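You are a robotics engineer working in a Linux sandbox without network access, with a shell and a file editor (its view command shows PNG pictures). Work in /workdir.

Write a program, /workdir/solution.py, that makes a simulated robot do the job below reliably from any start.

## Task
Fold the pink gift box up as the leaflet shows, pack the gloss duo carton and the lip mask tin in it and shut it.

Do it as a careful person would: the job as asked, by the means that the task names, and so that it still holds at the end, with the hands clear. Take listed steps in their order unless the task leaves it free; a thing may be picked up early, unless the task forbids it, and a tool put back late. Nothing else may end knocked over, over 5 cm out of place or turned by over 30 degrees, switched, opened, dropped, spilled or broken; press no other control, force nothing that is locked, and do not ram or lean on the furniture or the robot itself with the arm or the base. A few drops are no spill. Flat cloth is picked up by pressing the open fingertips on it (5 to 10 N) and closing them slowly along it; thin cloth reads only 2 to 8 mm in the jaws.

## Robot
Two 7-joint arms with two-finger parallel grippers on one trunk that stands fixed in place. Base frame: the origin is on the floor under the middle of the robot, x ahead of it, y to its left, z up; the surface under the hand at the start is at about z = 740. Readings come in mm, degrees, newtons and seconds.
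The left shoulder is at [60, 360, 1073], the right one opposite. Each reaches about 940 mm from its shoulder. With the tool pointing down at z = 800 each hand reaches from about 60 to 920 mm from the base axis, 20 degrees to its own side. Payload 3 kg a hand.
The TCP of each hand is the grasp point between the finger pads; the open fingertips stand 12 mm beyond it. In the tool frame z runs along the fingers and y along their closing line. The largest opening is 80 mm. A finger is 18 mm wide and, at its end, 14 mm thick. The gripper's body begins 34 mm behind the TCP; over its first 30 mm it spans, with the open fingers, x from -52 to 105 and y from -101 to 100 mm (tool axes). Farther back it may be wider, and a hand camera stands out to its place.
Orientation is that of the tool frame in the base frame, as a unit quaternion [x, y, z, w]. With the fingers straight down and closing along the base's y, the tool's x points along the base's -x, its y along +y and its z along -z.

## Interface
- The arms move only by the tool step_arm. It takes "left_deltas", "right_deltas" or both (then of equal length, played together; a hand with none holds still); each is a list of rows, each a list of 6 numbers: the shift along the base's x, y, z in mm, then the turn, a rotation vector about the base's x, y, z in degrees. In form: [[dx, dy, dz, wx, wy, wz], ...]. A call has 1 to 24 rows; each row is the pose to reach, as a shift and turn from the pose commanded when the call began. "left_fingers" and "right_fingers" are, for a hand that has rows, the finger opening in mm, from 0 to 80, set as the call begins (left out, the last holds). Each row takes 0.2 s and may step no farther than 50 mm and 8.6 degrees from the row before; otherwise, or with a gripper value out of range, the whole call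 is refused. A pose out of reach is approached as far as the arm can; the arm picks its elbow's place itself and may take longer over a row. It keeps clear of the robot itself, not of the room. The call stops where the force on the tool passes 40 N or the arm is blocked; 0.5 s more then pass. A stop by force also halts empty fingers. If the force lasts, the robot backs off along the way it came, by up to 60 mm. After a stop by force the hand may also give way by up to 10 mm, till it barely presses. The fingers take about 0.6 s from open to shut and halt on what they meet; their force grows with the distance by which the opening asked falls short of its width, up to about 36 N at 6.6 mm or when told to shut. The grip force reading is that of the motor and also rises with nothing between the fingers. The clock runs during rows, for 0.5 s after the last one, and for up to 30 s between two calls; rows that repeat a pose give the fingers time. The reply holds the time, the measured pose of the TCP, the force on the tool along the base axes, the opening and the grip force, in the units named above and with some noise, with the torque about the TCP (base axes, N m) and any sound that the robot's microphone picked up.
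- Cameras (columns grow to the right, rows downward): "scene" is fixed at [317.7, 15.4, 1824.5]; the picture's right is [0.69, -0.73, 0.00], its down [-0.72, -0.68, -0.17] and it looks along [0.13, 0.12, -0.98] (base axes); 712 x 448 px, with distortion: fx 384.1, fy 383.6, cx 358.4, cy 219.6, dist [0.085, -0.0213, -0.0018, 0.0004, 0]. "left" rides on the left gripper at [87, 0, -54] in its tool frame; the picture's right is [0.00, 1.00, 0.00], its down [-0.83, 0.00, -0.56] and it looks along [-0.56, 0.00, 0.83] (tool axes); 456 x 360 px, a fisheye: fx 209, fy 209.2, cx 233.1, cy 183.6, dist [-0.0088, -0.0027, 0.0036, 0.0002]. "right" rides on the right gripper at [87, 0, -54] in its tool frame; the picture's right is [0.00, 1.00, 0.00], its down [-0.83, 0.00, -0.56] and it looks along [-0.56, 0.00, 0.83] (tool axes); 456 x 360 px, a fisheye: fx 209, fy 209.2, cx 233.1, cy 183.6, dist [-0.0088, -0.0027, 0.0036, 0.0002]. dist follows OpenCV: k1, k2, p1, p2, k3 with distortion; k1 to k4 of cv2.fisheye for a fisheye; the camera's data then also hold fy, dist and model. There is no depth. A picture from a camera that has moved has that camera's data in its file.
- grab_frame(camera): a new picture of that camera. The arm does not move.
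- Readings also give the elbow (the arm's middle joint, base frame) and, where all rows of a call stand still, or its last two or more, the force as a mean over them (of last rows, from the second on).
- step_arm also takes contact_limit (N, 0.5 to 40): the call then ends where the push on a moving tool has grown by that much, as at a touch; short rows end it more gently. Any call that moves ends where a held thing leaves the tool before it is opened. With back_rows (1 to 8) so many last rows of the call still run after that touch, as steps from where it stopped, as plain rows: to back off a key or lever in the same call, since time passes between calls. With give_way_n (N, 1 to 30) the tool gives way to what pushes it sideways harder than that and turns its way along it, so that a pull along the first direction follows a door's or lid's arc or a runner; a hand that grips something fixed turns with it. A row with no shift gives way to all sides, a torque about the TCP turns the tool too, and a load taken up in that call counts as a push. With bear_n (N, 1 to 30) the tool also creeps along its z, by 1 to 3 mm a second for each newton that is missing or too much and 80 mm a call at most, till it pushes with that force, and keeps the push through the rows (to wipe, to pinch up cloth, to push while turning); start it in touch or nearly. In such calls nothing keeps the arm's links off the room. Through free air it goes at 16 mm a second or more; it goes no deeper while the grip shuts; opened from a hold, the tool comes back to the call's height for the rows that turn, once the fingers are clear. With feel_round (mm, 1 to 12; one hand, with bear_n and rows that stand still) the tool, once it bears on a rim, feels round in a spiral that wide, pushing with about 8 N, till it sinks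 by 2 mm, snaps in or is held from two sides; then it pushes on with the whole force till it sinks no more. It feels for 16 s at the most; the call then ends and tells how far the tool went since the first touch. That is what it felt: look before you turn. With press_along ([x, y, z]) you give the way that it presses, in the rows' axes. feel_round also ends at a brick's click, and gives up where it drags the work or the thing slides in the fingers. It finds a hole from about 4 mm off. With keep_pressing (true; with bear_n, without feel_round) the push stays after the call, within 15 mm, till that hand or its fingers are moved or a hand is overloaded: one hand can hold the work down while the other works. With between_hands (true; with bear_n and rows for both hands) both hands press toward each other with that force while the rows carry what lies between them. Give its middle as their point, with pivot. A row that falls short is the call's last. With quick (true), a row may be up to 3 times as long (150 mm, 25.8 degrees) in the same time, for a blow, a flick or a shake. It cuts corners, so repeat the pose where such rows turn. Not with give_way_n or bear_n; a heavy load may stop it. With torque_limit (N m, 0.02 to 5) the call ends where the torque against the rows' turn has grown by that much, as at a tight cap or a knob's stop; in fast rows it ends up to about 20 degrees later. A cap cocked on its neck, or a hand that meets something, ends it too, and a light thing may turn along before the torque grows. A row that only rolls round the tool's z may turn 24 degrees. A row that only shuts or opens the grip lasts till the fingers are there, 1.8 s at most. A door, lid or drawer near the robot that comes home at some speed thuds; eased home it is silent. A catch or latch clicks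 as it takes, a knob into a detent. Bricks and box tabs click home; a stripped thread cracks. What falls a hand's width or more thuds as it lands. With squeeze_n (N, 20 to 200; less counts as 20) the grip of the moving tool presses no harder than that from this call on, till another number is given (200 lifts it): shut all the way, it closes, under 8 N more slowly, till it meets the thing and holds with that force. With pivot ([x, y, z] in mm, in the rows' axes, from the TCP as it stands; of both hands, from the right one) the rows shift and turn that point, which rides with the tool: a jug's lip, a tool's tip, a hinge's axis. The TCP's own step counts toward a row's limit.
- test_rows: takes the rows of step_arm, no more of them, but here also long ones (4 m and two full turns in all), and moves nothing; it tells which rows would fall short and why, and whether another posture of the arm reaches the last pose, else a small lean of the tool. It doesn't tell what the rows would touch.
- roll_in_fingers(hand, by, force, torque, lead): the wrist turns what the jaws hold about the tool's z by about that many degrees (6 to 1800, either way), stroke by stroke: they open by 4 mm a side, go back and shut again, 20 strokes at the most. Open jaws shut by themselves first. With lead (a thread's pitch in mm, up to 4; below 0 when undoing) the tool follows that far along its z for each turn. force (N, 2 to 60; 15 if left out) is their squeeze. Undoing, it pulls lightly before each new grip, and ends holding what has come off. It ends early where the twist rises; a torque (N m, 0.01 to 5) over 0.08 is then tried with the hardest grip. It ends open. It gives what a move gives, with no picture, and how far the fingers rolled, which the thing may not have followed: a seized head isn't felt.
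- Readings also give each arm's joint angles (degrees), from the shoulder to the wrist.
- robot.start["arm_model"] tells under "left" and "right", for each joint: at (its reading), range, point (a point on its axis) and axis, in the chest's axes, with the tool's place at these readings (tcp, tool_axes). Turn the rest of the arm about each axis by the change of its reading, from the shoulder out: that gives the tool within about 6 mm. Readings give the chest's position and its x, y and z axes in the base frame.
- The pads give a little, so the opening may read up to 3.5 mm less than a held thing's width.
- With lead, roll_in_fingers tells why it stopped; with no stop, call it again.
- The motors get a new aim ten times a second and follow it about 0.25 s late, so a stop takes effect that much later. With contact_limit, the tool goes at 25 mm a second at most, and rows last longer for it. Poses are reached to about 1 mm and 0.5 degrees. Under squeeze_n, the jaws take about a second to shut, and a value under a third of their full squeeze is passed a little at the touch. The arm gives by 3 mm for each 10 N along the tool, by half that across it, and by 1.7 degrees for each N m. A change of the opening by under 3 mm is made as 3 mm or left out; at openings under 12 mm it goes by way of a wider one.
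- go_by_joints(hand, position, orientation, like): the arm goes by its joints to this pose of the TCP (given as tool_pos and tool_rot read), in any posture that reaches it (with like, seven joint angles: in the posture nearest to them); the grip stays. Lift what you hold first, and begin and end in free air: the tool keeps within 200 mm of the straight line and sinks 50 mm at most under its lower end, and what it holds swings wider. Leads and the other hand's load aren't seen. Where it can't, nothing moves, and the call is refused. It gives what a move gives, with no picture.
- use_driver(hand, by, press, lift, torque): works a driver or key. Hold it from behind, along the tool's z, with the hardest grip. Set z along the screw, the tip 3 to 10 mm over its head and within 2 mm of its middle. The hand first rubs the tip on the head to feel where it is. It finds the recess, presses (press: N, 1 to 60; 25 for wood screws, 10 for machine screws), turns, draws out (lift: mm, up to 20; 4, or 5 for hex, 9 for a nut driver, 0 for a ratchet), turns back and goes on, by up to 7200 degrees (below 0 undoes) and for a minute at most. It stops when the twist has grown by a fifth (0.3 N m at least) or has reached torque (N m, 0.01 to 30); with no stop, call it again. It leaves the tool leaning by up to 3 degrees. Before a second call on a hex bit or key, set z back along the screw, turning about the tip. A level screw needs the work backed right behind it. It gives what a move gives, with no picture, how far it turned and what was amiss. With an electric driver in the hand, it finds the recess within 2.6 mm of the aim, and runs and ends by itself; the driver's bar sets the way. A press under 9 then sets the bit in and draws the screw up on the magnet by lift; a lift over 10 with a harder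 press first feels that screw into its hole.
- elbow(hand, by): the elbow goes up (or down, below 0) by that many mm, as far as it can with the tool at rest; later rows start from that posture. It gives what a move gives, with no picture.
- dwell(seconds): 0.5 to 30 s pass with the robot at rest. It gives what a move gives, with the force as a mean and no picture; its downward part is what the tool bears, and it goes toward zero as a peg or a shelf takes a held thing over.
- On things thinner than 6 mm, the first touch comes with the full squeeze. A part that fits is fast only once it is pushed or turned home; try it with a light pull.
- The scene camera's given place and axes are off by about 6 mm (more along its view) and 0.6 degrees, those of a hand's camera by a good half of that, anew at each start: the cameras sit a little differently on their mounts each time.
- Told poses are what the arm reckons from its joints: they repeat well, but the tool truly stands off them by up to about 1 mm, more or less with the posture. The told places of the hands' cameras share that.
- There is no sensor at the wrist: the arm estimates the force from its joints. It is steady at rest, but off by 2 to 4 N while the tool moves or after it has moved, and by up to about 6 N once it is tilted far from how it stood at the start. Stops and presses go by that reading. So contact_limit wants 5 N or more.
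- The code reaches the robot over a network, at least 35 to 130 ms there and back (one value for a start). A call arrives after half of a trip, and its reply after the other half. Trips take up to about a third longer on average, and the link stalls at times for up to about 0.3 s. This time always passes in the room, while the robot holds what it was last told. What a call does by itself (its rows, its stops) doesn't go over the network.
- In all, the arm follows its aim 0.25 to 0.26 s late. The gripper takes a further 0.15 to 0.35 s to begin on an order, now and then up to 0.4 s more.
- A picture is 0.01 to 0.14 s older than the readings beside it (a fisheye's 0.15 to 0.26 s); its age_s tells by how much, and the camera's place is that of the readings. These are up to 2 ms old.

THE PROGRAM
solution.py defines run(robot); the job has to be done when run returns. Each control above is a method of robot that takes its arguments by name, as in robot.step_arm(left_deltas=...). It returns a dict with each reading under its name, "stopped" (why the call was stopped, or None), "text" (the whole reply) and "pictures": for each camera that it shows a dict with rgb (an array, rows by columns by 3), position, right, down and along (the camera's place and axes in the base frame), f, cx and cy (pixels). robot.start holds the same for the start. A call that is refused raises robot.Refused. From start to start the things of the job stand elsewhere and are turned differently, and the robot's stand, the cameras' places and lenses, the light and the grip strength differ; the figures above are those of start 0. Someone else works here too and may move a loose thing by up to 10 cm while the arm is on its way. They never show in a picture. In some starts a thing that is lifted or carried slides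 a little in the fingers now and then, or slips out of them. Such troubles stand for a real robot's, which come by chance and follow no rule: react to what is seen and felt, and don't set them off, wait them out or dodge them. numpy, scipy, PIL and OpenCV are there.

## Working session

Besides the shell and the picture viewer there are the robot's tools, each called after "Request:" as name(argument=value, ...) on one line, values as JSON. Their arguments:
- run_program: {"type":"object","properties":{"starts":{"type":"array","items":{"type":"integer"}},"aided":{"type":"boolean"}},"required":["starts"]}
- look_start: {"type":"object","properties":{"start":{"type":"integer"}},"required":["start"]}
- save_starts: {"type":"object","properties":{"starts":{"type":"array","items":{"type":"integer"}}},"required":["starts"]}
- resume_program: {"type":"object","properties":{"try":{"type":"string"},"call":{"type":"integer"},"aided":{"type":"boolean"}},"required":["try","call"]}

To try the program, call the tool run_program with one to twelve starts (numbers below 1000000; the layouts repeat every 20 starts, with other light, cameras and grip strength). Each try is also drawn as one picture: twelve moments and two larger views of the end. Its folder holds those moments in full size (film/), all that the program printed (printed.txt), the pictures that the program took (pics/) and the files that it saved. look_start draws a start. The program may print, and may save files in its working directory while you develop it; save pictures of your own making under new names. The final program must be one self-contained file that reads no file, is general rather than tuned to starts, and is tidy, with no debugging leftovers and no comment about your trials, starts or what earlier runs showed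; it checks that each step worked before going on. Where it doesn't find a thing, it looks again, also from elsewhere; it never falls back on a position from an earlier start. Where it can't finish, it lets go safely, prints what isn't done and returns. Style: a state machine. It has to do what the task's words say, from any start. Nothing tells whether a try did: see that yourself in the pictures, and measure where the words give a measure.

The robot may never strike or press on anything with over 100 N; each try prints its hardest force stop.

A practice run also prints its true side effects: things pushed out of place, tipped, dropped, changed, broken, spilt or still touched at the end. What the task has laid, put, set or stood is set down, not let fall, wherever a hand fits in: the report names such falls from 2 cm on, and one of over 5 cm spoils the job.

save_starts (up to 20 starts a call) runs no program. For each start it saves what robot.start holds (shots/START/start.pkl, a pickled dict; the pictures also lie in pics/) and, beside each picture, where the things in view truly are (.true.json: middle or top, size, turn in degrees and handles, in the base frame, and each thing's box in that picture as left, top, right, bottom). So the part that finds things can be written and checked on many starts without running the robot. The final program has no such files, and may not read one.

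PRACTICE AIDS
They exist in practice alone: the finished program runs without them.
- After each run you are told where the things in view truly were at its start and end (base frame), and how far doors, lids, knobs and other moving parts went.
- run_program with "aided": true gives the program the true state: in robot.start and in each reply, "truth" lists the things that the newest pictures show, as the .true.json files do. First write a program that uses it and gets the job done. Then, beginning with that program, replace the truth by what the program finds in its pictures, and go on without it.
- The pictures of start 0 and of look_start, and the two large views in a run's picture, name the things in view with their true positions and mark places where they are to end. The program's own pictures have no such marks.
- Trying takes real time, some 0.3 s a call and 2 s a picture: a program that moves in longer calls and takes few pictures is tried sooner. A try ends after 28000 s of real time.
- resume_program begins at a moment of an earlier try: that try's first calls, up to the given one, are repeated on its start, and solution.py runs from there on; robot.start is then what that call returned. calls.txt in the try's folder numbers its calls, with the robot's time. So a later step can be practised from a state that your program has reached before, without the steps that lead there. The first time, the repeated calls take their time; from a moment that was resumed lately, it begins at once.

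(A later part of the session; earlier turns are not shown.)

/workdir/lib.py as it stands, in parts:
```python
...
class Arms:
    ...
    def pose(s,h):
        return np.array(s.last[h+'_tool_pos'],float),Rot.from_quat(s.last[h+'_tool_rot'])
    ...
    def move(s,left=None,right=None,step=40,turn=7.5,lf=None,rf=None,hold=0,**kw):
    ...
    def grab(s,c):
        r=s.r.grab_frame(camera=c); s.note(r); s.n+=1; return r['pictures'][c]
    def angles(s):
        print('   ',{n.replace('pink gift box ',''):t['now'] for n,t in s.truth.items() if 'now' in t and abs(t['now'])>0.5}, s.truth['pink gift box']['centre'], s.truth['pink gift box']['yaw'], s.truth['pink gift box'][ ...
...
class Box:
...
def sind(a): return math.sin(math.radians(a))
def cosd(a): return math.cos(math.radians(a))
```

Request:
run_program(starts=[0], aided=true)

```text
start 0: the program ran to its end; ended at 109 s after 39 calls; force stops 0; side effects: gift box is still touched; gift box right side is still touched; picture: runs/013_start0/film.png
truly, at the start (base frame, mm): pink gift box middle [541.0, 72.0, 741.0], turned 180.0 degrees; gloss duo carton middle [520.0, 392.0, 749.0], turned 59.0 degrees; pink gift box inside top [541.0, 70.0, 743.0], turned 180.0 degrees; lip mask tin middle [532.0, -317.0, 749.0], turned -88.0 degrees; pink gift box left lid wing middle [645.0, -135.0, 741.0], turned to 0.0 degrees (shut 90.0, open 0.0); pink gift box lid flap middle [541.0, -226.0, 741.0], turned to 0.0 degrees (shut 90.0, open 0.0); pink gift box lid middle [541.0, -132.0, 741.0], turned to 0.0 degrees (shut 90.0, open 0.0); pink gift box left back ear middle [655.0, -32.0, 741.0], turned to 0.0 degrees (shut 90.0, open 0.0); pink gift box back wall middle [541.0, -33.0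, 741.0], turned to -0.0 degrees (shut 90.0, open 0.0); pink gift box inner wall middle [541.0, 227.0, 741.0], turned to 0.0 degrees (shut 90.0, open 0.0); pink gift box wall top middle [541.0, 202.0, 741.0], turned to -0.0 degrees (shut 90.0, open 0.0); pink gift box right lid wing middle [437.0, -134.0, 741.0], turned to 0.0 degrees (shut 90.0, open 0.0); pink gift box front wall middle [541.0, 176.0, 741.0], turned to -0.0 degrees (shut 90.0, open 0.0); pink gift box left front ear middle [655.0, 178.0, 741.0], turned to -0.0 degrees (shut 90.0, open 0.0); pink gift box left side middle [655.0, 72.0, 741.0], turned to 0.0 degrees (shut 90.0, open 0.0); pink gift box right back ear middle [427.0, -32.0, 741.0], turned to 0.0 degrees (shut 90.0, open 0.0)
truly, at the end (base frame, mm): pink gift box middle [449.0, 76.0, 742.0], turned 179.0 degrees; gloss duo carton middle [520.0, 392.0, 749.0], turned 59.0 degrees; pink gift box inside top [449.0, 74.0, 744.0], turned 179.0 degrees; lip mask tin middle [532.0, -317.0, 749.0], turned -88.0 degrees; pink gift box right side middle [335.0, 78.0, 740.0], turned to -8.9 degrees (shut 90.0, open 0.0); pink gift box front wall middle [451.0, 180.0, 742.0], turned to 0.1 degrees (shut 90.0, open 0.0); pink gift box right back ear middle [333.0, -26.0, 740.0], turned to 1.2 degrees (shut 90.0, open 0.0); pink gift box wall top middle [451.0, 206.0, 742.0], turned to -0.0 degrees (shut 90.0, open 0.0); pink gift box inner wall middle [452.0, 231.0, 742.0], turned to -0.0 degrees (shut 90.0, open 0.0); pink gift box left front ear middle [565.0, 180.0, 742.0], turned to 0.0 degrees (shut 90.0, open 0.0); pink gift box left side middle [563.0, 73.0, 742.0], turned to 1.1 degrees (shut 90.0, open 0.0); pink gift box right front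 ear middle [337.0, 185.0, 741.0], turned to 1.6 degrees (shut 90.0, open 0.0); pink gift box back wall middle [447.0, -29.0, 742.0], turned to 0.3 degrees (shut 90.0, open 0.0); pink gift box right lid wing middle [340.0, -128.0, 743.0], turned to 0.1 degrees (shut 90.0, open 0.0); pink gift box left back ear middle [561.0, -30.0, 742.0], turned to 0.2 degrees (shut 90.0, open 0.0); pink gift box lid middle [445.0, -128.0, 742.0], turned to -0.2 degrees (shut 90.0, open 0.0)
truly, parts that move: pink gift box left lid wing turns from 90 (shut) to 0 (open) degrees: 0 at the start, 0 to 0.1 on the way, 0.1 at the end; pink gift box lid flap turns from 90 (shut) to 0 (open) degrees: 0 at the start, 0 to 0 on the way, 0 at the end; pink gift box lid turns from 90 (shut) to 0 (open) degrees: 0 at the start, -0.2 to 0 on the way, -0.2 at the end; pink gift box left back ear turns from 90 (shut) to 0 (open) degrees: 0 at the start, 0 to 0.2 on the way, 0.2 at the end; pink gift box back wall turns from 90 (shut) to 0 (open) degrees: -0 at the start, -0 to 0.4 on the way, 0.3 at the end; pink gift box inner wall turns from 90 (shut) to 0 (open) degrees: 0 at the start, 0 to 0 on the way, -0 at the end; pink gift box wall top turns from 90 (shut) to 0 (open) degrees: -0 at the start, -0 to -0 on the way, -0 at the end; pink gift box right lid wing turns from 90 (shut) to 0 (open) degrees: 0 at the start, 0 to 0.1 on the way, 0.1 at the end
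RT right [-2.6  0.4 23.5]
  # 17 ["right hand out of reach, approached as far as the arm can: row 1 (row 1: the arm would meet the robot's body; short by 4.0 mm and 0.0 degrees)"]
SHORT right [-24.9  -0.4  22.2]
17 under ang 0.1 tip [-151.9  -25.5   18.2] F [1.3, -3.2, -0.4] L [-4.0, 0.6, 17.0] [452.0, 76.0, 741.0]
18 z10 ang -0.0 tip [-127.7  -24.5   10.9] F [-1.0, -2.5, 0.5] L [-3.4, 0.4, 17.1] [452.0, 76.0, 741.0]
19 off ang -17.3 tip [-126.5  -24.6    1.6] F [1.8, -3.2, 10.5] L [-4.7, 0.6, 18.8] [452.0, 76.0, 743.0]
20 z20 ang -0.2 tip [-126.7  -24.1   20.7] F [3.4, -0.7, -0.7] L [-1.8, -1.0, 17.7] [453.0, 76.0, 741.0]
21 off ang -18.3 tip [-126.9  -24.2    0.6] F [2.9, -2.4, 10.1] L [-2.8, -1.4, 18.6] [452.0, 76.0, 743.0]
22 u-116 ang -0.2 tip [-115.9  -24.4   22.7] F [2.0, -0.7, -1.1] L [0.4, 0.9, 18.3] [455.0, 76.0, 741.0]
23 off ang -0.8 tip [-127.2  -25.     8.6] F [0.7, -1.8, 1.7] L [0.5, 0.7, 18.3] [455.0, 76.0, 742.0]
24 u-108 ang -0.2 tip [-108.1  -24.6   27.9] F [0.9, -0.6, -2.3] L [0.6, 0.7, 18.2] [455.0, 76.0, 741.0]
25 off ang -0.8 tip [-127.3  -24.5    8.5] F [3.1, -3.3, -0.3] L [0.5, 0.8, 18.3] [455.0, 76.0, 742.0]
26 u-100 ang -0.2 tip [-100.   -24.8   29.7] F [2.0, -3.9, -0.3] L [0.8, 0.6, 18.0] [455.0, 76.0, 741.0]
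27 off ang -1.0 tip [-127.   -24.7    8.9] F [3.3, -2.2, 1.8] L [0.8, 0.7, 18.3] [455.0, 76.0, 742.0]
28 u-92 ang -0.2 tip [-92.  -24.4  30.3] F [2.9, -3.0, 0.2] L [0.7, 0.7, 18.0] [455.0, 76.0, 741.0]
29 off ang -1.2 tip [-127.3  -24.6    8.4] F [2.3, -1.6, -0.1] L [0.7, 0.6, 18.4] [455.0, 76.0, 742.0]
30 u-84 ang -0.2 tip [-83.8 -24.7  28.7] F [2.4, -1.9, -2.8] L [1.0, 0.5, 17.9] [455.0, 76.0, 741.0]
31 off ang -1.0 tip [-127.7  -24.1    8. ] F [0.1, 0.0, -0.1] L [0.5, 0.4, 18.1] [454.0, 76.0, 742.0]
32 u-76 ang -0.2 tip [-76.3 -24.4  25.6] F [1.9, -2.1, -0.2] L [0.4, 0.8, 18.1] [455.0, 76.0, 741.0]
33 off ang -1.8 tip [-126.6  -24.6    8.9] F [3.8, -1.1, -1.0] L [-0.9, -0.2, 17.6] [454.0, 76.0, 742.0]
34 u-68 ang -0.2 tip [-67.9 -24.5  20.5] F [0.6, -2.2, -0.3] L [0.2, 0.9, 17.9] [454.0, 76.0, 741.0]
35 off ang -1.8 tip [-127.5  -24.4    8.8] F [-0.6, -0.1, 0.4] L [-0.8, 0.5, 18.4] [453.0, 76.0, 742.0]
36 u-62 ang -0.2 tip [-61.7 -24.4  14.6] F [1.6, -1.9, 2.4] L [-1.3, 0.2, 18.7] [454.0, 76.0, 741.0]
37 off ang -8.9 tip [-126.5  -24.3    9.6] F [4.1, -1.5, 2.1] L [-4.4, -0.6, 16.9] [449.0, 76.0, 742.0]
    {'left side': 1.1, 'right back ear': 1.2, 'right side': -8.9, 'right front ear': 1.6} [449.0, 76.0, 742.0] 179.0 0
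```

```bash
cd /workdir; cat $(ls -d runs/* | tail -1)/printed.txt | cut -c1-200 | head -8
```

```text
3 press ang 0.0 tip [  0.6 -59.7   3.2] F [-2.2, -5.8, 9.1] L [-0.7, -0.5, 0.0] [541.0, 72.0, 741.0]
4 drag ang 0.1 tip [-21.3 -60.    3.5] F [4.7, -2.7, 6.9] L [-0.7, -0.5, 0.1] [525.0, 73.0, 741.0]
5 drag ang 0.1 tip [-47.6 -59.9   3.4] F [4.0, -1.3, 8.5] L [-0.8, -0.8, 0.0] [506.0, 73.0, 741.0]
6 drag ang 0.1 tip [-71.5 -59.9   3.4] F [7.7, -3.1, 9.3] L [-0.8, -0.8, -0.1] [489.0, 74.0, 741.0]
7 drag ang 0.1 tip [-96.9 -59.9   3.4] F [3.8, -2.7, 9.1] L [-1.0, -0.5, -0.1] [472.0, 75.0, 741.0]
8 drag ang 0.1 tip [-116.8  -59.8    3.4] F [3.4, -3.8, 11.2] L [-1.0, -0.8, -0.3] [457.0, 76.0, 741.0]
9 drag ang 0.1 tip [-121.9  -60.1    3.4] F [1.5, -3.6, 10.5] L [-1.0, -0.8, -0.3] [454.0, 76.0, 741.0]
10 drag ang 0.1 tip [-123.7  -60.1    3.4] F [4.9, -2.0, 9.5] L [-1.0, -0.8, -0.2] [452.0, 76.0, 741.0]
```

```bash
cd /workdir; cat > solution.py <<'EOF'
import sys, os
sys.path.insert(0,'/workdir')
from lib import *
def run(robot):
    A=Arms(robot); B=Box(A)
    def ang(): return A.truth['pink gift box right side']['now']
    def tip():
        p,r=A.pose('right'); return B.R.inv().apply(p+r.apply(at)-B.c)
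    def rep(t):
        print(A.n,t,'ang',ang(),'tip',tip(),'F',A.last['right_force'],'L',A.last['left_force'],A.truth['pink gift box']['centre'])
    hz=(0,-sind(45),-cosd(45)); hx=(0,0,1)
    A.move(left=B.tip((20,30,80),hz,hx),right=B.tip((-160,-20,80)),lf=0,rf=80)
    A.move(left=B.tip((20,30,14),hz,hx))
    A.move(left=[A.cmd['left']]*8,bear_n=22,keep_pressing=True,press_along=[0,0,-1])
    at=(0,40,12)
    T=lambda u,z,tilt=2:B.tip((u,-15,z),(sind(tilt),0,-cosd(tilt)),(0,-1,0),at)
    A.move(right=T(-150,40))
    A.move(right=T(-143,6)); A.move(right=T(-139,0),step=2,hold=1); rep('at')
    A.move(right=T(-131,0),step=1.5,hold=1); rep('push')
    A.move(right=T(-126,0),step=1,hold=1); rep('push')
    for a in (5,10,15,20,25,30,35,40):
        A.move(right=T(-80-46*cosd(a),46*sind(a)),step=1.5,turn=3); rep(f'a{a}')
    B=Box(A)
    A.move(right=T(-145,12,20),step=4,hold=1); rep('off')
    for u,z in ((-116,16),(-108,24),(-100,30),(-92,30),(-84,28),(-76,25),(-68,20),(-62,14)):
        if ang()<10: return
        A.move(right=[T(-130,8,20),T(-120,12,20),T(u,z)],step=4,hold=1); rep(f'u{u}')
        A.move(right=[T(u-15,z),T(-135,8)],step=6,hold=1); rep('off')
    robot.dwell(seconds=20); A.grab('right'); A.angles()
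EOF
```

```text
(no output)
```

Request:
run_program(starts=[0], aided=true)

```text
start 0: the program ran to its end; ended at 103 s after 35 calls; force stops 1, the hardest at 40 N; side effects: gift box is still touched; picture: runs/014_start0/film.png
truly, at the start (base frame, mm): pink gift box middle [541.0, 72.0, 741.0], turned 180.0 degrees; gloss duo carton middle [520.0, 392.0, 749.0], turned 59.0 degrees; pink gift box inside top [541.0, 70.0, 743.0], turned 180.0 degrees; lip mask tin middle [532.0, -317.0, 749.0], turned -88.0 degrees; pink gift box left lid wing middle [645.0, -135.0, 741.0], turned to 0.0 degrees (shut 90.0, open 0.0); pink gift box lid flap middle [541.0, -226.0, 741.0], turned to 0.0 degrees (shut 90.0, open 0.0); pink gift box lid middle [541.0, -132.0, 741.0], turned to 0.0 degrees (shut 90.0, open 0.0); pink gift box left back ear middle [655.0, -32.0, 741.0], turned to 0.0 degrees (shut 90.0, open 0.0); pink gift box back wall middle [541.0, -33.0, 741.0], turned to -0.0 degrees (shut 90.0, open 0.0); pink gift box inner wall middle [541.0, 227.0, 741.0], turned to 0.0 degrees (shut 90.0, open 0.0); pink gift box wall top middle [541.0, 202.0, 741.0], turned to -0.0 degrees (shut 90.0, open 0.0); pink gift box right lid wing middle [437.0, -134.0, 741.0], turned to 0.0 degrees (shut 90.0, open 0.0); pink gift box front wall middle [541.0, 176.0, 741.0], turned to -0.0 degrees (shut 90.0, open 0.0); pink gift box left front ear middle [655.0, 178.0, 741.0], turned to -0.0 degrees (shut 90.0, open 0.0); pink gift box left side middle [655.0, 72.0, 741.0], turned to 0.0 degrees (shut 90.0, open 0.0); pink gift box right back ear middle [427.0, -32.0, 741.0], turned to 0.0 degrees (shut 90.0, open 0.0)
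truly, at the end (base frame, mm): pink gift box middle [590.0, 79.0, 741.0], turned -175.0 degrees; gloss duo carton middle [520.0, 392.0, 749.0], turned 59.0 degrees; pink gift box inside top [590.0, 77.0, 743.0], turned -175.0 degrees; lip mask tin middle [532.0, -317.0, 749.0], turned -88.0 degrees; pink gift box right side middle [477.0, 68.0, 746.0], turned to 12.0 degrees (shut 90.0, open 0.0); pink gift box front wall middle [580.0, 183.0, 742.0], turned to 0.0 degrees (shut 90.0, open 0.0); pink gift box right back ear middle [487.0, -35.0, 746.0], turned to 0.0 degrees (shut 90.0, open 0.0); pink gift box wall top middle [578.0, 209.0, 742.0], turned to 0.0 degrees (shut 90.0, open 0.0); pink gift box right front ear middle [467.0, 174.0, 746.0], turned to 0.0 degrees (shut 90.0, open 0.0); pink gift box inner wall middle [575.0, 234.0, 742.0], turned to 0.0 degrees (shut 90.0, open 0.0); pink gift box left side middle [704.0, 90.0, 742.0], turned to 0.3 degrees (shut 90.0, open 0.0); pink gift box back wall middle [600.0, -25.0, 741.0], turned to 0.0 degrees (shut 90.0, open 0.0); pink gift box left front ear middle [693.0, 196.0, 742.0], turned to 0.0 degrees (shut 90.0, open 0.0); pink gift box left back ear middle [713.0, -13.0, 742.0], turned to 0.1 degrees (shut 90.0, open 0.0); pink gift box right lid wing middle [506.0, -136.0, 742.0], turned to 0.0 degrees (shut 90.0, open 0.0); pink gift box lid middle [609.0, -123.0, 741.0], turned to -0.0 degrees (shut 90.0, open 0.0)
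truly, parts that move: pink gift box left lid wing turns from 90 (shut) to 0 (open) degrees: 0 at the start, 0 to 0 on the way, 0 at the end; pink gift box lid flap turns from 90 (shut) to 0 (open) degrees: 0 at the start, 0 to 0 on the way, 0 at the end; pink gift box lid turns from 90 (shut) to 0 (open) degrees: 0 at the start, -0.1 to 0 on the way, -0 at the end; pink gift box left back ear turns from 90 (shut) to 0 (open) degrees: 0 at the start, 0 to 0.1 on the way, 0.1 at the end; pink gift box back wall turns from 90 (shut) to 0 (open) degrees: -0 at the start, -0 to -0 on the way, 0 at the end; pink gift box inner wall turns from 90 (shut) to 0 (open) degrees: 0 at the start, 0 to 0 on the way, 0 at the end; pink gift box wall top turns from 90 (shut) to 0 (open) degrees: -0 at the start, -0 to -0 on the way, 0 at the end; pink gift box right lid wing turns from 90 (shut) to 0 (open) degrees: 0 at the start, 0 to 0 on the way, 0 at the end
12.5, -4.0, -2.4] L [6.8, 0.8, 22.4] [546.0, 72.0, 741.0]
14 a30 ang 28.7 tip [-125.5  -16.2   22.6] F [-12.2, -6.2, 2.4] L [7.1, 0.8, 22.4] [546.0, 72.0, 741.0]
15 a35 ang 35.0 tip [-123.1  -16.1   26.8] F [-11.6, -5.1, 1.6] L [7.0, 0.8, 22.3] [546.0, 72.0, 741.0]
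16 a40 ang 40.8 tip [-120.   -16.3   30.3] F [-12.3, -5.9, 3.0] L [7.2, 0.7, 22.2] [546.0, 72.0, 741.0]
17 off ang 15.9 tip [-144.9  -15.4   13.1] F [2.6, -1.7, 0.5] L [5.0, 0.9, 20.1] [546.0, 72.0, 741.0]
  # 18 ['stopped in row 12 (left hand): the force on the tool passed its limit at 40 N (the readings are from after the stop); the commanded pose is now the measured one']
STOP stopped in row 12 (left hand): the force on the tool passed its limit at 40 N (the readings are from after the stop); the commanded pose is now the measured one
18 u-116 ang 16.5 tip [-124.9  -15.1   17.9] F [0.2, -1.9, -0.3] L [1.1, -0.4, 2.2] [554.0, 74.0, 741.0]
19 off ang 16.5 tip [-135.4  -14.9    8.2] F [0.9, -1.8, 0.7] L [0.0, -1.2, 3.7] [558.0, 74.0, 741.0]
20 u-108 ang 29.6 tip [-109.1  -16.    23.3] F [-2.6, -1.2, -0.6] L [3.2, 0.0, 4.6] [568.0, 75.0, 742.0]
21 off ang 16.3 tip [-135.9  -15.4    7.7] F [0.3, -0.2, -2.0] L [1.6, -0.3, 4.2] [568.0, 75.0, 741.0]
22 u-100 ang 16.3 tip [-99.9 -15.5  29.9] F [-0.5, -3.1, -0.4] L [0.8, -0.3, 4.1] [568.0, 75.0, 741.0]
23 off ang 16.3 tip [-135.4  -15.3    7.7] F [-0.6, -3.4, -0.6] L [1.0, -0.5, 4.1] [568.0, 75.0, 741.0]
24 u-92 ang 16.3 tip [-92.3 -15.   30.1] F [0.8, -3.9, 0.3] L [0.6, 0.2, 4.4] [568.0, 75.0, 741.0]
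25 off ang 16.3 tip [-135.6  -15.9    7.8] F [1.1, -1.3, -1.3] L [1.1, -0.3, 4.1] [568.0, 75.0, 741.0]
26 u-84 ang 16.1 tip [-84.  -15.6  28.4] F [-0.2, -1.8, -0.6] L [0.8, 0.9, 4.1] [568.0, 75.0, 741.0]
27 off ang 16.1 tip [-135.6  -15.3    8.1] F [0.9, -2.0, 0.7] L [1.1, 0.3, 4.3] [568.0, 75.0, 741.0]
28 u-76 ang 15.3 tip [-76.6 -15.4  25.3] F [0.6, -2.6, -1.8] L [1.4, 0.8, 2.4] [570.0, 75.0, 741.0]
29 off ang 15.3 tip [-135.4  -15.1    8.5] F [1.0, -1.0, 1.2] L [0.6, -1.6, 2.1] [570.0, 75.0, 741.0]
30 u-68 ang 14.4 tip [-68.3 -14.5  20.5] F [-1.4, -5.0, 1.1] L [2.0, 2.6, 1.0] [578.0, 75.0, 741.0]
31 off ang 14.4 tip [-135.   -15.     7.8] F [0.4, -0.1, 0.8] L [-0.2, -1.0, 3.8] [578.0, 76.0, 741.0]
32 u-62 ang 12.0 tip [-62.7 -14.9  14.4] F [-4.5, -5.5, 5.0] L [5.0, 4.5, 3.2] [590.0, 79.0, 741.0]
33 off ang 12.0 tip [-134.8  -15.3    8.1] F [-0.7, -3.7, -1.6] L [-0.5, 0.9, 5.2] [590.0, 79.0, 741.0]
    {'right side': 12.0} [590.0, 79.0, 741.0] -175.0 0
```

```bash
cd /workdir; cat $(ls -d runs/* | tail -1)/printed.txt | cut -c1-200 | head -8
```

```text
6 at ang 0.0 tip [-139.5  -15.6    0.9] F [-1.2, -2.2, 0.5] L [-4.1, 2.0, 21.8] [541.0, 72.0, 741.0]
7 push ang 0.0 tip [-133.9  -15.6    0.9] F [-8.6, -2.6, 4.2] L [0.6, 1.5, 19.5] [543.0, 72.0, 741.0]
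8 push ang 0.0 tip [-131.9  -15.4    0.7] F [-15.7, -3.1, 6.0] L [5.1, 0.9, 20.3] [545.0, 72.0, 741.0]
9 a5 ang 1.9 tip [-131.2  -15.9    2.3] F [-11.1, -1.0, -0.7] L [5.7, 0.9, 22.5] [546.0, 72.0, 741.0]
10 a10 ang 6.9 tip [-130.8  -16.3    6.3] F [-11.2, -3.8, -1.3] L [6.5, 0.7, 22.0] [546.0, 72.0, 741.0]
11 a15 ang 11.2 tip [-130.3  -16.1    9.4] F [-13.5, -5.5, -1.7] L [6.5, 0.9, 22.4] [546.0, 72.0, 741.0]
12 a20 ang 16.0 tip [-129.4  -16.5   13. ] F [-11.9, -2.8, -2.9] L [6.6, 0.7, 22.5] [546.0, 72.0, 741.0]
13 a25 ang 21.7 tip [-127.8  -16.5   17.5] F [-12.5, -4.0, -2.4] L [6.8, 0.8, 22.4] [546.0, 72.0, 741.0]
```

```bash
cd /workdir; cat > solution.py <<'EOF'
import sys, os
sys.path.insert(0,'/workdir')
from lib import *
def run(robot):
    A=Arms(robot); B=Box(A)
    def ang(): return A.truth['pink gift box right side']['now']
    def tip():
        p,r=A.pose('right'); return B.R.inv().apply(p+r.apply(at)-B.c)
    def rep(t):
        print(A.n,t,'ang',ang(),'tip',tip(),'F',A.last['right_force'],'L',A.last['left_force'],A.truth['pink gift box']['centre'])
    hz=(0,-sind(45),-cosd(45)); hx=(0,0,1)
    A.move(left=B.tip((20,30,80),hz,hx),right=B.tip((-160,-20,80)),lf=0,rf=80)
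    A.move(left=B.tip((20,30,14),hz,hx))
    A.move(left=[A.cmd['left']]*8,bear_n=22,keep_pressing=True,press_along=[0,0,-1])
    at=(0,40,12)
    T=lambda u,z,tilt=2:B.tip((u,-15,z),(sind(tilt),0,-cosd(tilt)),(0,-1,0),at)
    A.move(right=T(-150,40))
    A.move(right=T(-143,6)); A.move(right=T(-139,0),step=2,hold=1); rep('at')
    A.move(right=T(-126,0),step=1,hold=1); rep('push')
    A.move(right=[T(-80-46*cosd(a),46*sind(a),max(2,a-15)) for a in range(2,37,2)],step=2,turn=3); rep('arc')
    B=Box(A)
    for u,z in ((-116,27),(-108,27),(-100,27),(-92,27),(-84,27),(-76,25),(-68,20),(-62,14),(-56,10)):
        A.move(right=[T(u,z,20)],step=4,hold=1); rep(f'u{u}')
        A.move(right=[T(u-15,z,20),T(-130,14,25)],step=6,hold=1); rep('off')
    robot.dwell(seconds=20); A.grab('right'); A.angles()
EOF
```

```text
(no output)
```

Request:
run_program(starts=[0], aided=true)

```text
start 0: the program ran to its end; ended at 98 s after 29 calls; force stops 1, the hardest at 40 N; side effects: gift box is still touched; picture: runs/015_start0/film.png
truly, at the start (base frame, mm): pink gift box middle [541.0, 72.0, 741.0], turned 180.0 degrees; gloss duo carton middle [520.0, 392.0, 749.0], turned 59.0 degrees; pink gift box inside top [541.0, 70.0, 743.0], turned 180.0 degrees; lip mask tin middle [532.0, -317.0, 749.0], turned -88.0 degrees; pink gift box left lid wing middle [645.0, -135.0, 741.0], turned to 0.0 degrees (shut 90.0, open 0.0); pink gift box lid flap middle [541.0, -226.0, 741.0], turned to 0.0 degrees (shut 90.0, open 0.0); pink gift box lid middle [541.0, -132.0, 741.0], turned to 0.0 degrees (shut 90.0, open 0.0); pink gift box left back ear middle [655.0, -32.0, 741.0], turned to 0.0 degrees (shut 90.0, open 0.0); pink gift box back wall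 middle [541.0, -33.0, 741.0], turned to -0.0 degrees (shut 90.0, open 0.0); pink gift box inner wall middle [541.0, 227.0, 741.0], turned to 0.0 degrees (shut 90.0, open 0.0); pink gift box wall top middle [541.0, 202.0, 741.0], turned to -0.0 degrees (shut 90.0, open 0.0); pink gift box right lid wing middle [437.0, -134.0, 741.0], turned to 0.0 degrees (shut 90.0, open 0.0); pink gift box front wall middle [541.0, 176.0, 741.0], turned to -0.0 degrees (shut 90.0, open 0.0); pink gift box left front ear middle [655.0, 178.0, 741.0], turned to -0.0 degrees (shut 90.0, open 0.0); pink gift box left side middle [655.0, 72.0, 741.0], turned to 0.0 degrees (shut 90.0, open 0.0); pink gift box right back ear middle [427.0, -32.0, 741.0], turned to 0.0 degrees (shut 90.0, open 0.0)
truly, at the end (base frame, mm): pink gift box middle [552.0, 72.0, 741.0], turned 180.0 degrees; gloss duo carton middle [520.0, 392.0, 749.0], turned 59.0 degrees; pink gift box inside top [552.0, 70.0, 743.0], turned 180.0 degrees; lip mask tin middle [532.0, -317.0, 749.0], turned -88.0 degrees; pink gift box right side middle [438.0, 72.0, 742.0], turned to 0.4 degrees (shut 90.0, open 0.0); pink gift box front wall middle [553.0, 176.0, 742.0], turned to 0.0 degrees (shut 90.0, open 0.0); pink gift box wall top middle [553.0, 202.0, 742.0], turned to -0.0 degrees (shut 90.0, open 0.0); pink gift box right back ear middle [438.0, -32.0, 742.0], turned to 0.1 degrees (shut 90.0, open 0.0); pink gift box left side middle [667.0, 71.0, 742.0], turned to 0.1 degrees (shut 90.0, open 0.0); pink gift box inner wall middle [553.0, 227.0, 742.0], turned to -0.0 degrees (shut 90.0, open 0.0); pink gift box left front ear middle [667.0, 178.0, 742.0], turned to 0.0 degrees (shut 90.0, open 0.0); pink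 gift box right front ear middle [439.0, 179.0, 742.0], turned to 0.0 degrees (shut 90.0, open 0.0); pink gift box back wall middle [552.0, -33.0, 741.0], turned to 0.0 degrees (shut 90.0, open 0.0); pink gift box left back ear middle [666.0, -32.0, 742.0], turned to 0.0 degrees (shut 90.0, open 0.0); pink gift box right lid wing middle [448.0, -134.0, 741.0], turned to 0.0 degrees (shut 90.0, open 0.0); pink gift box lid middle [552.0, -132.0, 741.0], turned to -0.0 degrees (shut 90.0, open 0.0)
truly, parts that move: pink gift box left lid wing turns from 90 (shut) to 0 (open) degrees: 0 at the start, 0 to 0 on the way, 0 at the end; pink gift box lid flap turns from 90 (shut) to 0 (open) degrees: 0 at the start, 0 to 0 on the way, 0 at the end; pink gift box lid turns from 90 (shut) to 0 (open) degrees: 0 at the start, 0 to 0 on the way, -0 at the end; pink gift box left back ear turns from 90 (shut) to 0 (open) degrees: 0 at the start, 0 to 0.1 on the way, 0 at the end; pink gift box back wall turns from 90 (shut) to 0 (open) degrees: -0 at the start, -0 to -0 on the way, 0 at the end; pink gift box inner wall turns from 90 (shut) to 0 (open) degrees: 0 at the start, 0 to 0 on the way, -0 at the end; pink gift box wall top turns from 90 (shut) to 0 (open) degrees: -0 at the start, -0 to -0 on the way, -0 at the end; pink gift box right lid wing turns from 90 (shut) to 0 (open) degrees: 0 at the start, 0 to 0 on the way, 0 at the end
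6 at ang 0.0 tip [-139.3  -15.7    0.9] F [-1.7, -2.2, 2.3] L [-3.5, 2.3, 21.1] [541.0, 72.0, 741.0]
  # 7 ['stopped in row 13 (left hand): the force on the tool passed its limit at 40 N (the readings are from after the stop); the commanded pose is now the measured one']
STOP stopped in row 13 (left hand): the force on the tool passed its limit at 40 N (the readings are from after the stop); the commanded pose is now the measured one
7 push ang 0.1 tip [-131.9  -16.4    1. ] F [0.0, 0.1, 0.2] L [1.2, 0.5, 2.6] [546.0, 73.0, 741.0]
9 arc ang 0.5 tip [-117.8  -14.4   27.2] F [3.5, -0.1, -0.6] L [1.0, -0.2, 2.7] [551.0, 72.0, 741.0]
10 u-116 ang 0.5 tip [-116.3  -13.9   26.4] F [1.9, -0.9, -0.8] L [0.4, 0.3, 2.9] [551.0, 72.0, 741.0]
11 off ang 0.5 tip [-131.   -13.5   14.3] F [2.5, -1.5, -2.4] L [0.6, 0.1, 3.2] [551.0, 72.0, 741.0]
12 u-108 ang 0.5 tip [-108.9  -13.8   26.6] F [2.2, -0.7, -0.9] L [0.7, 0.5, 3.1] [551.0, 72.0, 741.0]
13 off ang 0.5 tip [-130.9  -14.5   14.2] F [3.9, -3.5, 0.2] L [0.2, 0.5, 3.2] [551.0, 72.0, 741.0]
14 u-100 ang 0.5 tip [-100.7  -14.2   27. ] F [1.0, -1.7, -0.4] L [0.6, 0.7, 2.9] [551.0, 72.0, 741.0]
15 off ang 0.5 tip [-130.4  -13.8   13.9] F [1.0, -0.8, 0.5] L [0.6, 0.5, 3.1] [551.0, 72.0, 741.0]
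16 u-92 ang 0.5 tip [-92.7 -14.   27.1] F [1.2, 0.4, -1.4] L [0.1, 0.9, 3.7] [551.0, 72.0, 741.0]
17 off ang 0.5 tip [-130.4  -13.5   14.2] F [0.2, -0.5, -0.7] L [0.5, 0.7, 3.2] [551.0, 72.0, 741.0]
18 u-84 ang 0.5 tip [-84.1 -14.2  26.6] F [1.1, -1.9, -3.0] L [0.8, 0.4, 2.5] [552.0, 72.0, 741.0]
19 off ang 0.5 tip [-130.8  -13.9   13.6] F [1.5, -2.9, -1.1] L [0.4, 0.4, 3.1] [552.0, 72.0, 741.0]
20 u-76 ang 0.5 tip [-76.5 -13.8  24.7] F [1.4, -1.5, -1.0] L [0.5, 0.4, 2.7] [552.0, 72.0, 741.0]
21 off ang 0.5 tip [-130.5  -14.2   13.8] F [2.6, -5.0, 0.2] L [0.3, 0.3, 3.1] [552.0, 72.0, 741.0]
22 u-68 ang 0.5 tip [-68.6 -14.2  20.1] F [2.8, -2.1, -1.7] L [0.2, 0.8, 3.3] [552.0, 72.0, 741.0]
23 off ang 0.5 tip [-130.5  -13.7   14.2] F [2.3, -1.9, -1.1] L [0.6, 0.0, 2.9] [552.0, 72.0, 741.0]
24 u-62 ang 0.5 tip [-62.3 -14.   13.6] F [1.1, -3.0, -0.4] L [0.7, 0.3, 2.7] [552.0, 72.0, 741.0]
25 off ang 0.5 tip [-130.1  -13.9   13.3] F [1.7, -1.9, 0.3] L [0.5, 0.4, 2.9] [552.0, 71.0, 741.0]
26 u-56 ang 0.5 tip [-56.4 -14.4   9.9] F [1.2, -3.1, -0.9] L [1.1, 1.0, 2.8] [552.0, 72.0, 741.0]
27 off ang 0.5 tip [-130.1  -14.1   13.3] F [1.9, -1.4, 0.3] L [1.2, -0.1, 2.4] [552.0, 72.0, 741.0]
    {} [552.0, 72.0, 741.0] 180.0 0
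```

```bash
cd /workdir && ls && cat lib.py && cat solution.py && cat vis.py && ls runs
```

```text
__pycache__
lib.py
mont.py
pics
runs
shots
solution.py
start0
tmp
vis.py
import numpy as np, math, pickle
from scipy.spatial.transform import Rotation as Rot, Slerp
np.set_printoptions(precision=1, suppress=True, linewidth=200)
def unit(v):
    v=np.asarray(v,float); return v/np.linalg.norm(v)
def frame(z,x):
    z=unit(z); x=np.asarray(x,float); x=unit(x-z*(x@z)); return Rot.from_matrix(np.c_[x,np.cross(z,x),z])
def rv(axis,deg): return Rot.from_rotvec(unit(axis)*math.radians(deg))
DOWN=frame([0,0,-1],[-1,0,0])
class Arms:
    def __init__(s,robot):
        s.r=robot; s.last=robot.start; s.cmd={}; s.sync()
        s.truth={}; s.n=0
        s.note(robot.start)
    def note(s,r):
        for t in r.get('truth',[]) or []:
            s.truth[t['name']]=t
    def pose(s,h):
        return np.array(s.last[h+'_tool_pos'],float),Rot.from_quat(s.last[h+'_tool_rot'])
    def sync(s,hs=('left','right')):
        for h in hs: s.cmd[h]=s.pose(h)
    def rows(s,start,way,step,turn):
        out=[];p0,r0=start
        for p1,r1 in way:
            p1=np.asarray(p1,float)
            d=(r1*r0.inv()).as_rotvec()
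            n=max(1,math.ceil(np.linalg.norm(p1-p0)/step),math.ceil(np.degrees(np.linalg.norm(d))/turn))
            for i in range(1,n+1): out.append((p0+(p1-p0)*i/n,Rot.from_rotvec(d*i/n)*r0))
            p0,r0=p1,r1
        return out
    def move(s,left=None,right=None,step=40,turn=7.5,lf=None,rf=None,hold=0,**kw):
        ways={h:(w if isinstance(w,list) else [w]) for h,w in (('left',left),('right',right)) if w is not None}
        if lf is not None and 'left' not in ways: ways['left']=[s.cmd['left']]
        if rf is not None and 'right' not in ways: ways['right']=[s.cmd['right']]
        rows={h:s.rows(s.cmd[h],w,step,turn) for h,w in ways.items()}
        n=max(len(r) for r in rows.values())+hold
        for r in rows.values(): r+= [r[-1]]*(n-len(r))
        for k in range(0,n,24):
            a=dict(kw)
            for h,r in rows.items():
                p0,r0=s.cmd[h]
                a[h+'_deltas']=[[float(x) for x in np.r_[p-p0,np.degrees((q*r0.inv()).as_rotvec())]] for p,q in r[k:k+24]]
            if k==0:
                if lf is not None: a['left_fingers']=lf
                if rf is not None: a['right_fingers']=rf
            s.last=s.r.step_arm(**a); s.note(s.last); s.n+=1
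            ex=[l for l in s.last['text'].split('\n') if not l.startswith(('clock','left_','right_','chest','left joints allow','right joints allow','stops so far'))]
            if ex: print('  #',s.n,ex)
            if s.last['stopped']:
                print('STOP',s.last['stopped']); s.sync(rows.keys()); break
            for h,r in rows.items(): s.cmd[h]=r[min(k+24,n)-1]
            if 'bear_n' in kw: s.sync(rows.keys())
            for h in rows:
                if np.linalg.norm(s.pose(h)[0]-s.cmd[h][0])>12: print('SHORT',h,s.pose(h)[0]-s.cmd[h][0]); s.sync([h])
        return s.last
    def show(s,tag=''):
        o=f"[{s.n}] {tag} t={s.last['clock']}"
        for h in ('left','right'):
            p,r=s.pose(h)
            o+=f" | {h[0]} p{p} e{p-s.cmd[h][0]} r{np.degrees((r*s.cmd[h][1].inv()).magnitude()):.1f} F{np.array(s.last[h+'_force'])} w{s.last[h+'_gripper_width']}"
        print(o)
    def grab(s,c):
        r=s.r.grab_frame(camera=c); s.note(r); s.n+=1; return r['pictures'][c]
    def angles(s):
        print('   ',{n.replace('pink gift box ',''):t['now'] for n,t in s.truth.items() if 'now' in t and abs(t['now'])>0.5}, s.truth['pink gift box']['centre'], s.truth['pink gift box']['yaw'], s.truth['pink gift box']['tilt'])
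def cam_pose(pos,along,camdown):
    """tool pose that puts the hand camera at pos looking along"""
    a=unit(along); d=np.asarray(camdown,float); d=unit(d-a*(d@a)); r=np.cross(d,a)
    ta=unit([-0.5624,0,0.8268]); tr=np.array([0,1.,0]); td=np.cross(ta,tr)
    R=Rot.from_matrix(np.c_[r,d,a]@np.c_[tr,td,ta].T)
    return np.asarray(pos,float)-R.apply([87,0,-54]),R

class Box:
    def __init__(s,A):
        t=A.truth['pink gift box']; s.c=np.array(t['centre'][:2]+[740.]); s.R=rv([0,0,1],t['yaw']+180)
    def p(s,u,v,z): return s.c+s.R.apply([u,v,z])
    def tip(s,uvz,z=(0,0,-1),x=(-1,0,0),at=(0,0,12)):
        R=s.R*frame(z,x); return s.p(*uvz)-R.apply(at),R
def sind(a): return math.sin(math.radians(a))
def cosd(a): return math.cos(math.radians(a))
import sys, os
sys.path.insert(0,'/workdir')
from lib import *
def run(robot):
    A=Arms(robot); B=Box(A)
    def ang(): return A.truth['pink gift box right side']['now']
    def tip():
        p,r=A.pose('right'); return B.R.inv().apply(p+r.apply(at)-B.c)
    def rep(t):
        print(A.n,t,'ang',ang(),'tip',tip(),'F',A.last['right_force'],'L',A.last['left_force'],A.truth['pink gift box']['centre'])
    hz=(0,-sind(45),-cosd(45)); hx=(0,0,1)
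    A.move(left=B.tip((20,30,80),hz,hx),right=B.tip((-160,-20,80)),lf=0,rf=80)
    A.move(left=B.tip((20,30,14),hz,hx))
    A.move(left=[A.cmd['left']]*8,bear_n=22,keep_pressing=True,press_along=[0,0,-1])
    at=(0,40,12)
    T=lambda u,z,tilt=2:B.tip((u,-15,z),(sind(tilt),0,-cosd(tilt)),(0,-1,0),at)
    A.move(right=T(-150,40))
    A.move(right=T(-143,6)); A.move(right=T(-139,0),step=2,hold=1); rep('at')
    A.move(right=T(-126,0),step=1,hold=1); rep('push')
    A.move(right=[T(-80-46*cosd(a),46*sind(a),max(2,a-15)) for a in range(2,37,2)],step=2,turn=3); rep('arc')
    B=Box(A)
    for u,z in ((-116,27),(-108,27),(-100,27),(-92,27),(-84,27),(-76,25),(-68,20),(-62,14),(-56,10)):
        A.move(right=[T(u,z,20)],step=4,hold=1); rep(f'u{u}')
        A.move(right=[T(u-15,z,20),T(-130,14,25)],step=6,hold=1); rep('off')
    robot.dwell(seconds=20); A.grab('right'); A.angles()
import numpy as np, cv2, json, glob
def load(path):
    c=json.load(open(path[:-4]+'.json')); c={k:(np.array(v) if isinstance(v,list) else v) for k,v in c.items()}
    c['rgb']=cv2.imread(path)[:,:,::-1].copy(); return c
def project(c,P):
    d=np.asarray(P,float)-c['position']
    x,y,z=d@c['right'],d@c['down'],d@c['along']
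    k=c.get('dist',np.zeros(5))
    if c.get('model')=='fisheye':
        r=np.hypot(x,y)+1e-9; t=np.arctan2(r,z); t2=t*t
        s=t*(1+t2*(k[0]+t2*(k[1]+t2*(k[2]+t2*k[3]))))/r
        a,b=x*s,y*s; ok=t<1.05
    else:
        ok=z>1; z=np.maximum(z,1); a,b=x/z,y/z; r2=a*a+b*b; ok&=r2<1.6
        s=1+r2*(k[0]+r2*(k[1]+r2*k[4]))
        a,b=a*s+2*k[2]*a*b+k[3]*(r2+2*a*a), b*s+k[2]*(r2+2*b*b)+2*k[3]*a*b
    u,v=c['f']*a+c['cx'],c.get('fy',c['f'])*b+c['cy']
    h,w=c['rgb'].shape[:2]
    return np.stack([u,v],-1),ok&(u>=0)&(u<=w-1)&(v>=0)&(v<=h-1)
def sample(c,P,img=None):
    uv,ok=project(c,P); uv=uv.astype(np.float32)
    o=cv2.remap(c['rgb'] if img is None else img,uv[...,0],uv[...,1],cv2.INTER_CUBIC); o[~ok]=0
    return o
002_start12
003_start0
004_start0
005_start0
006_start0
007_start0
008_start0
009_start0
010_start0
011_start0
012_start0
013_start0
014_start0
015_start0
```

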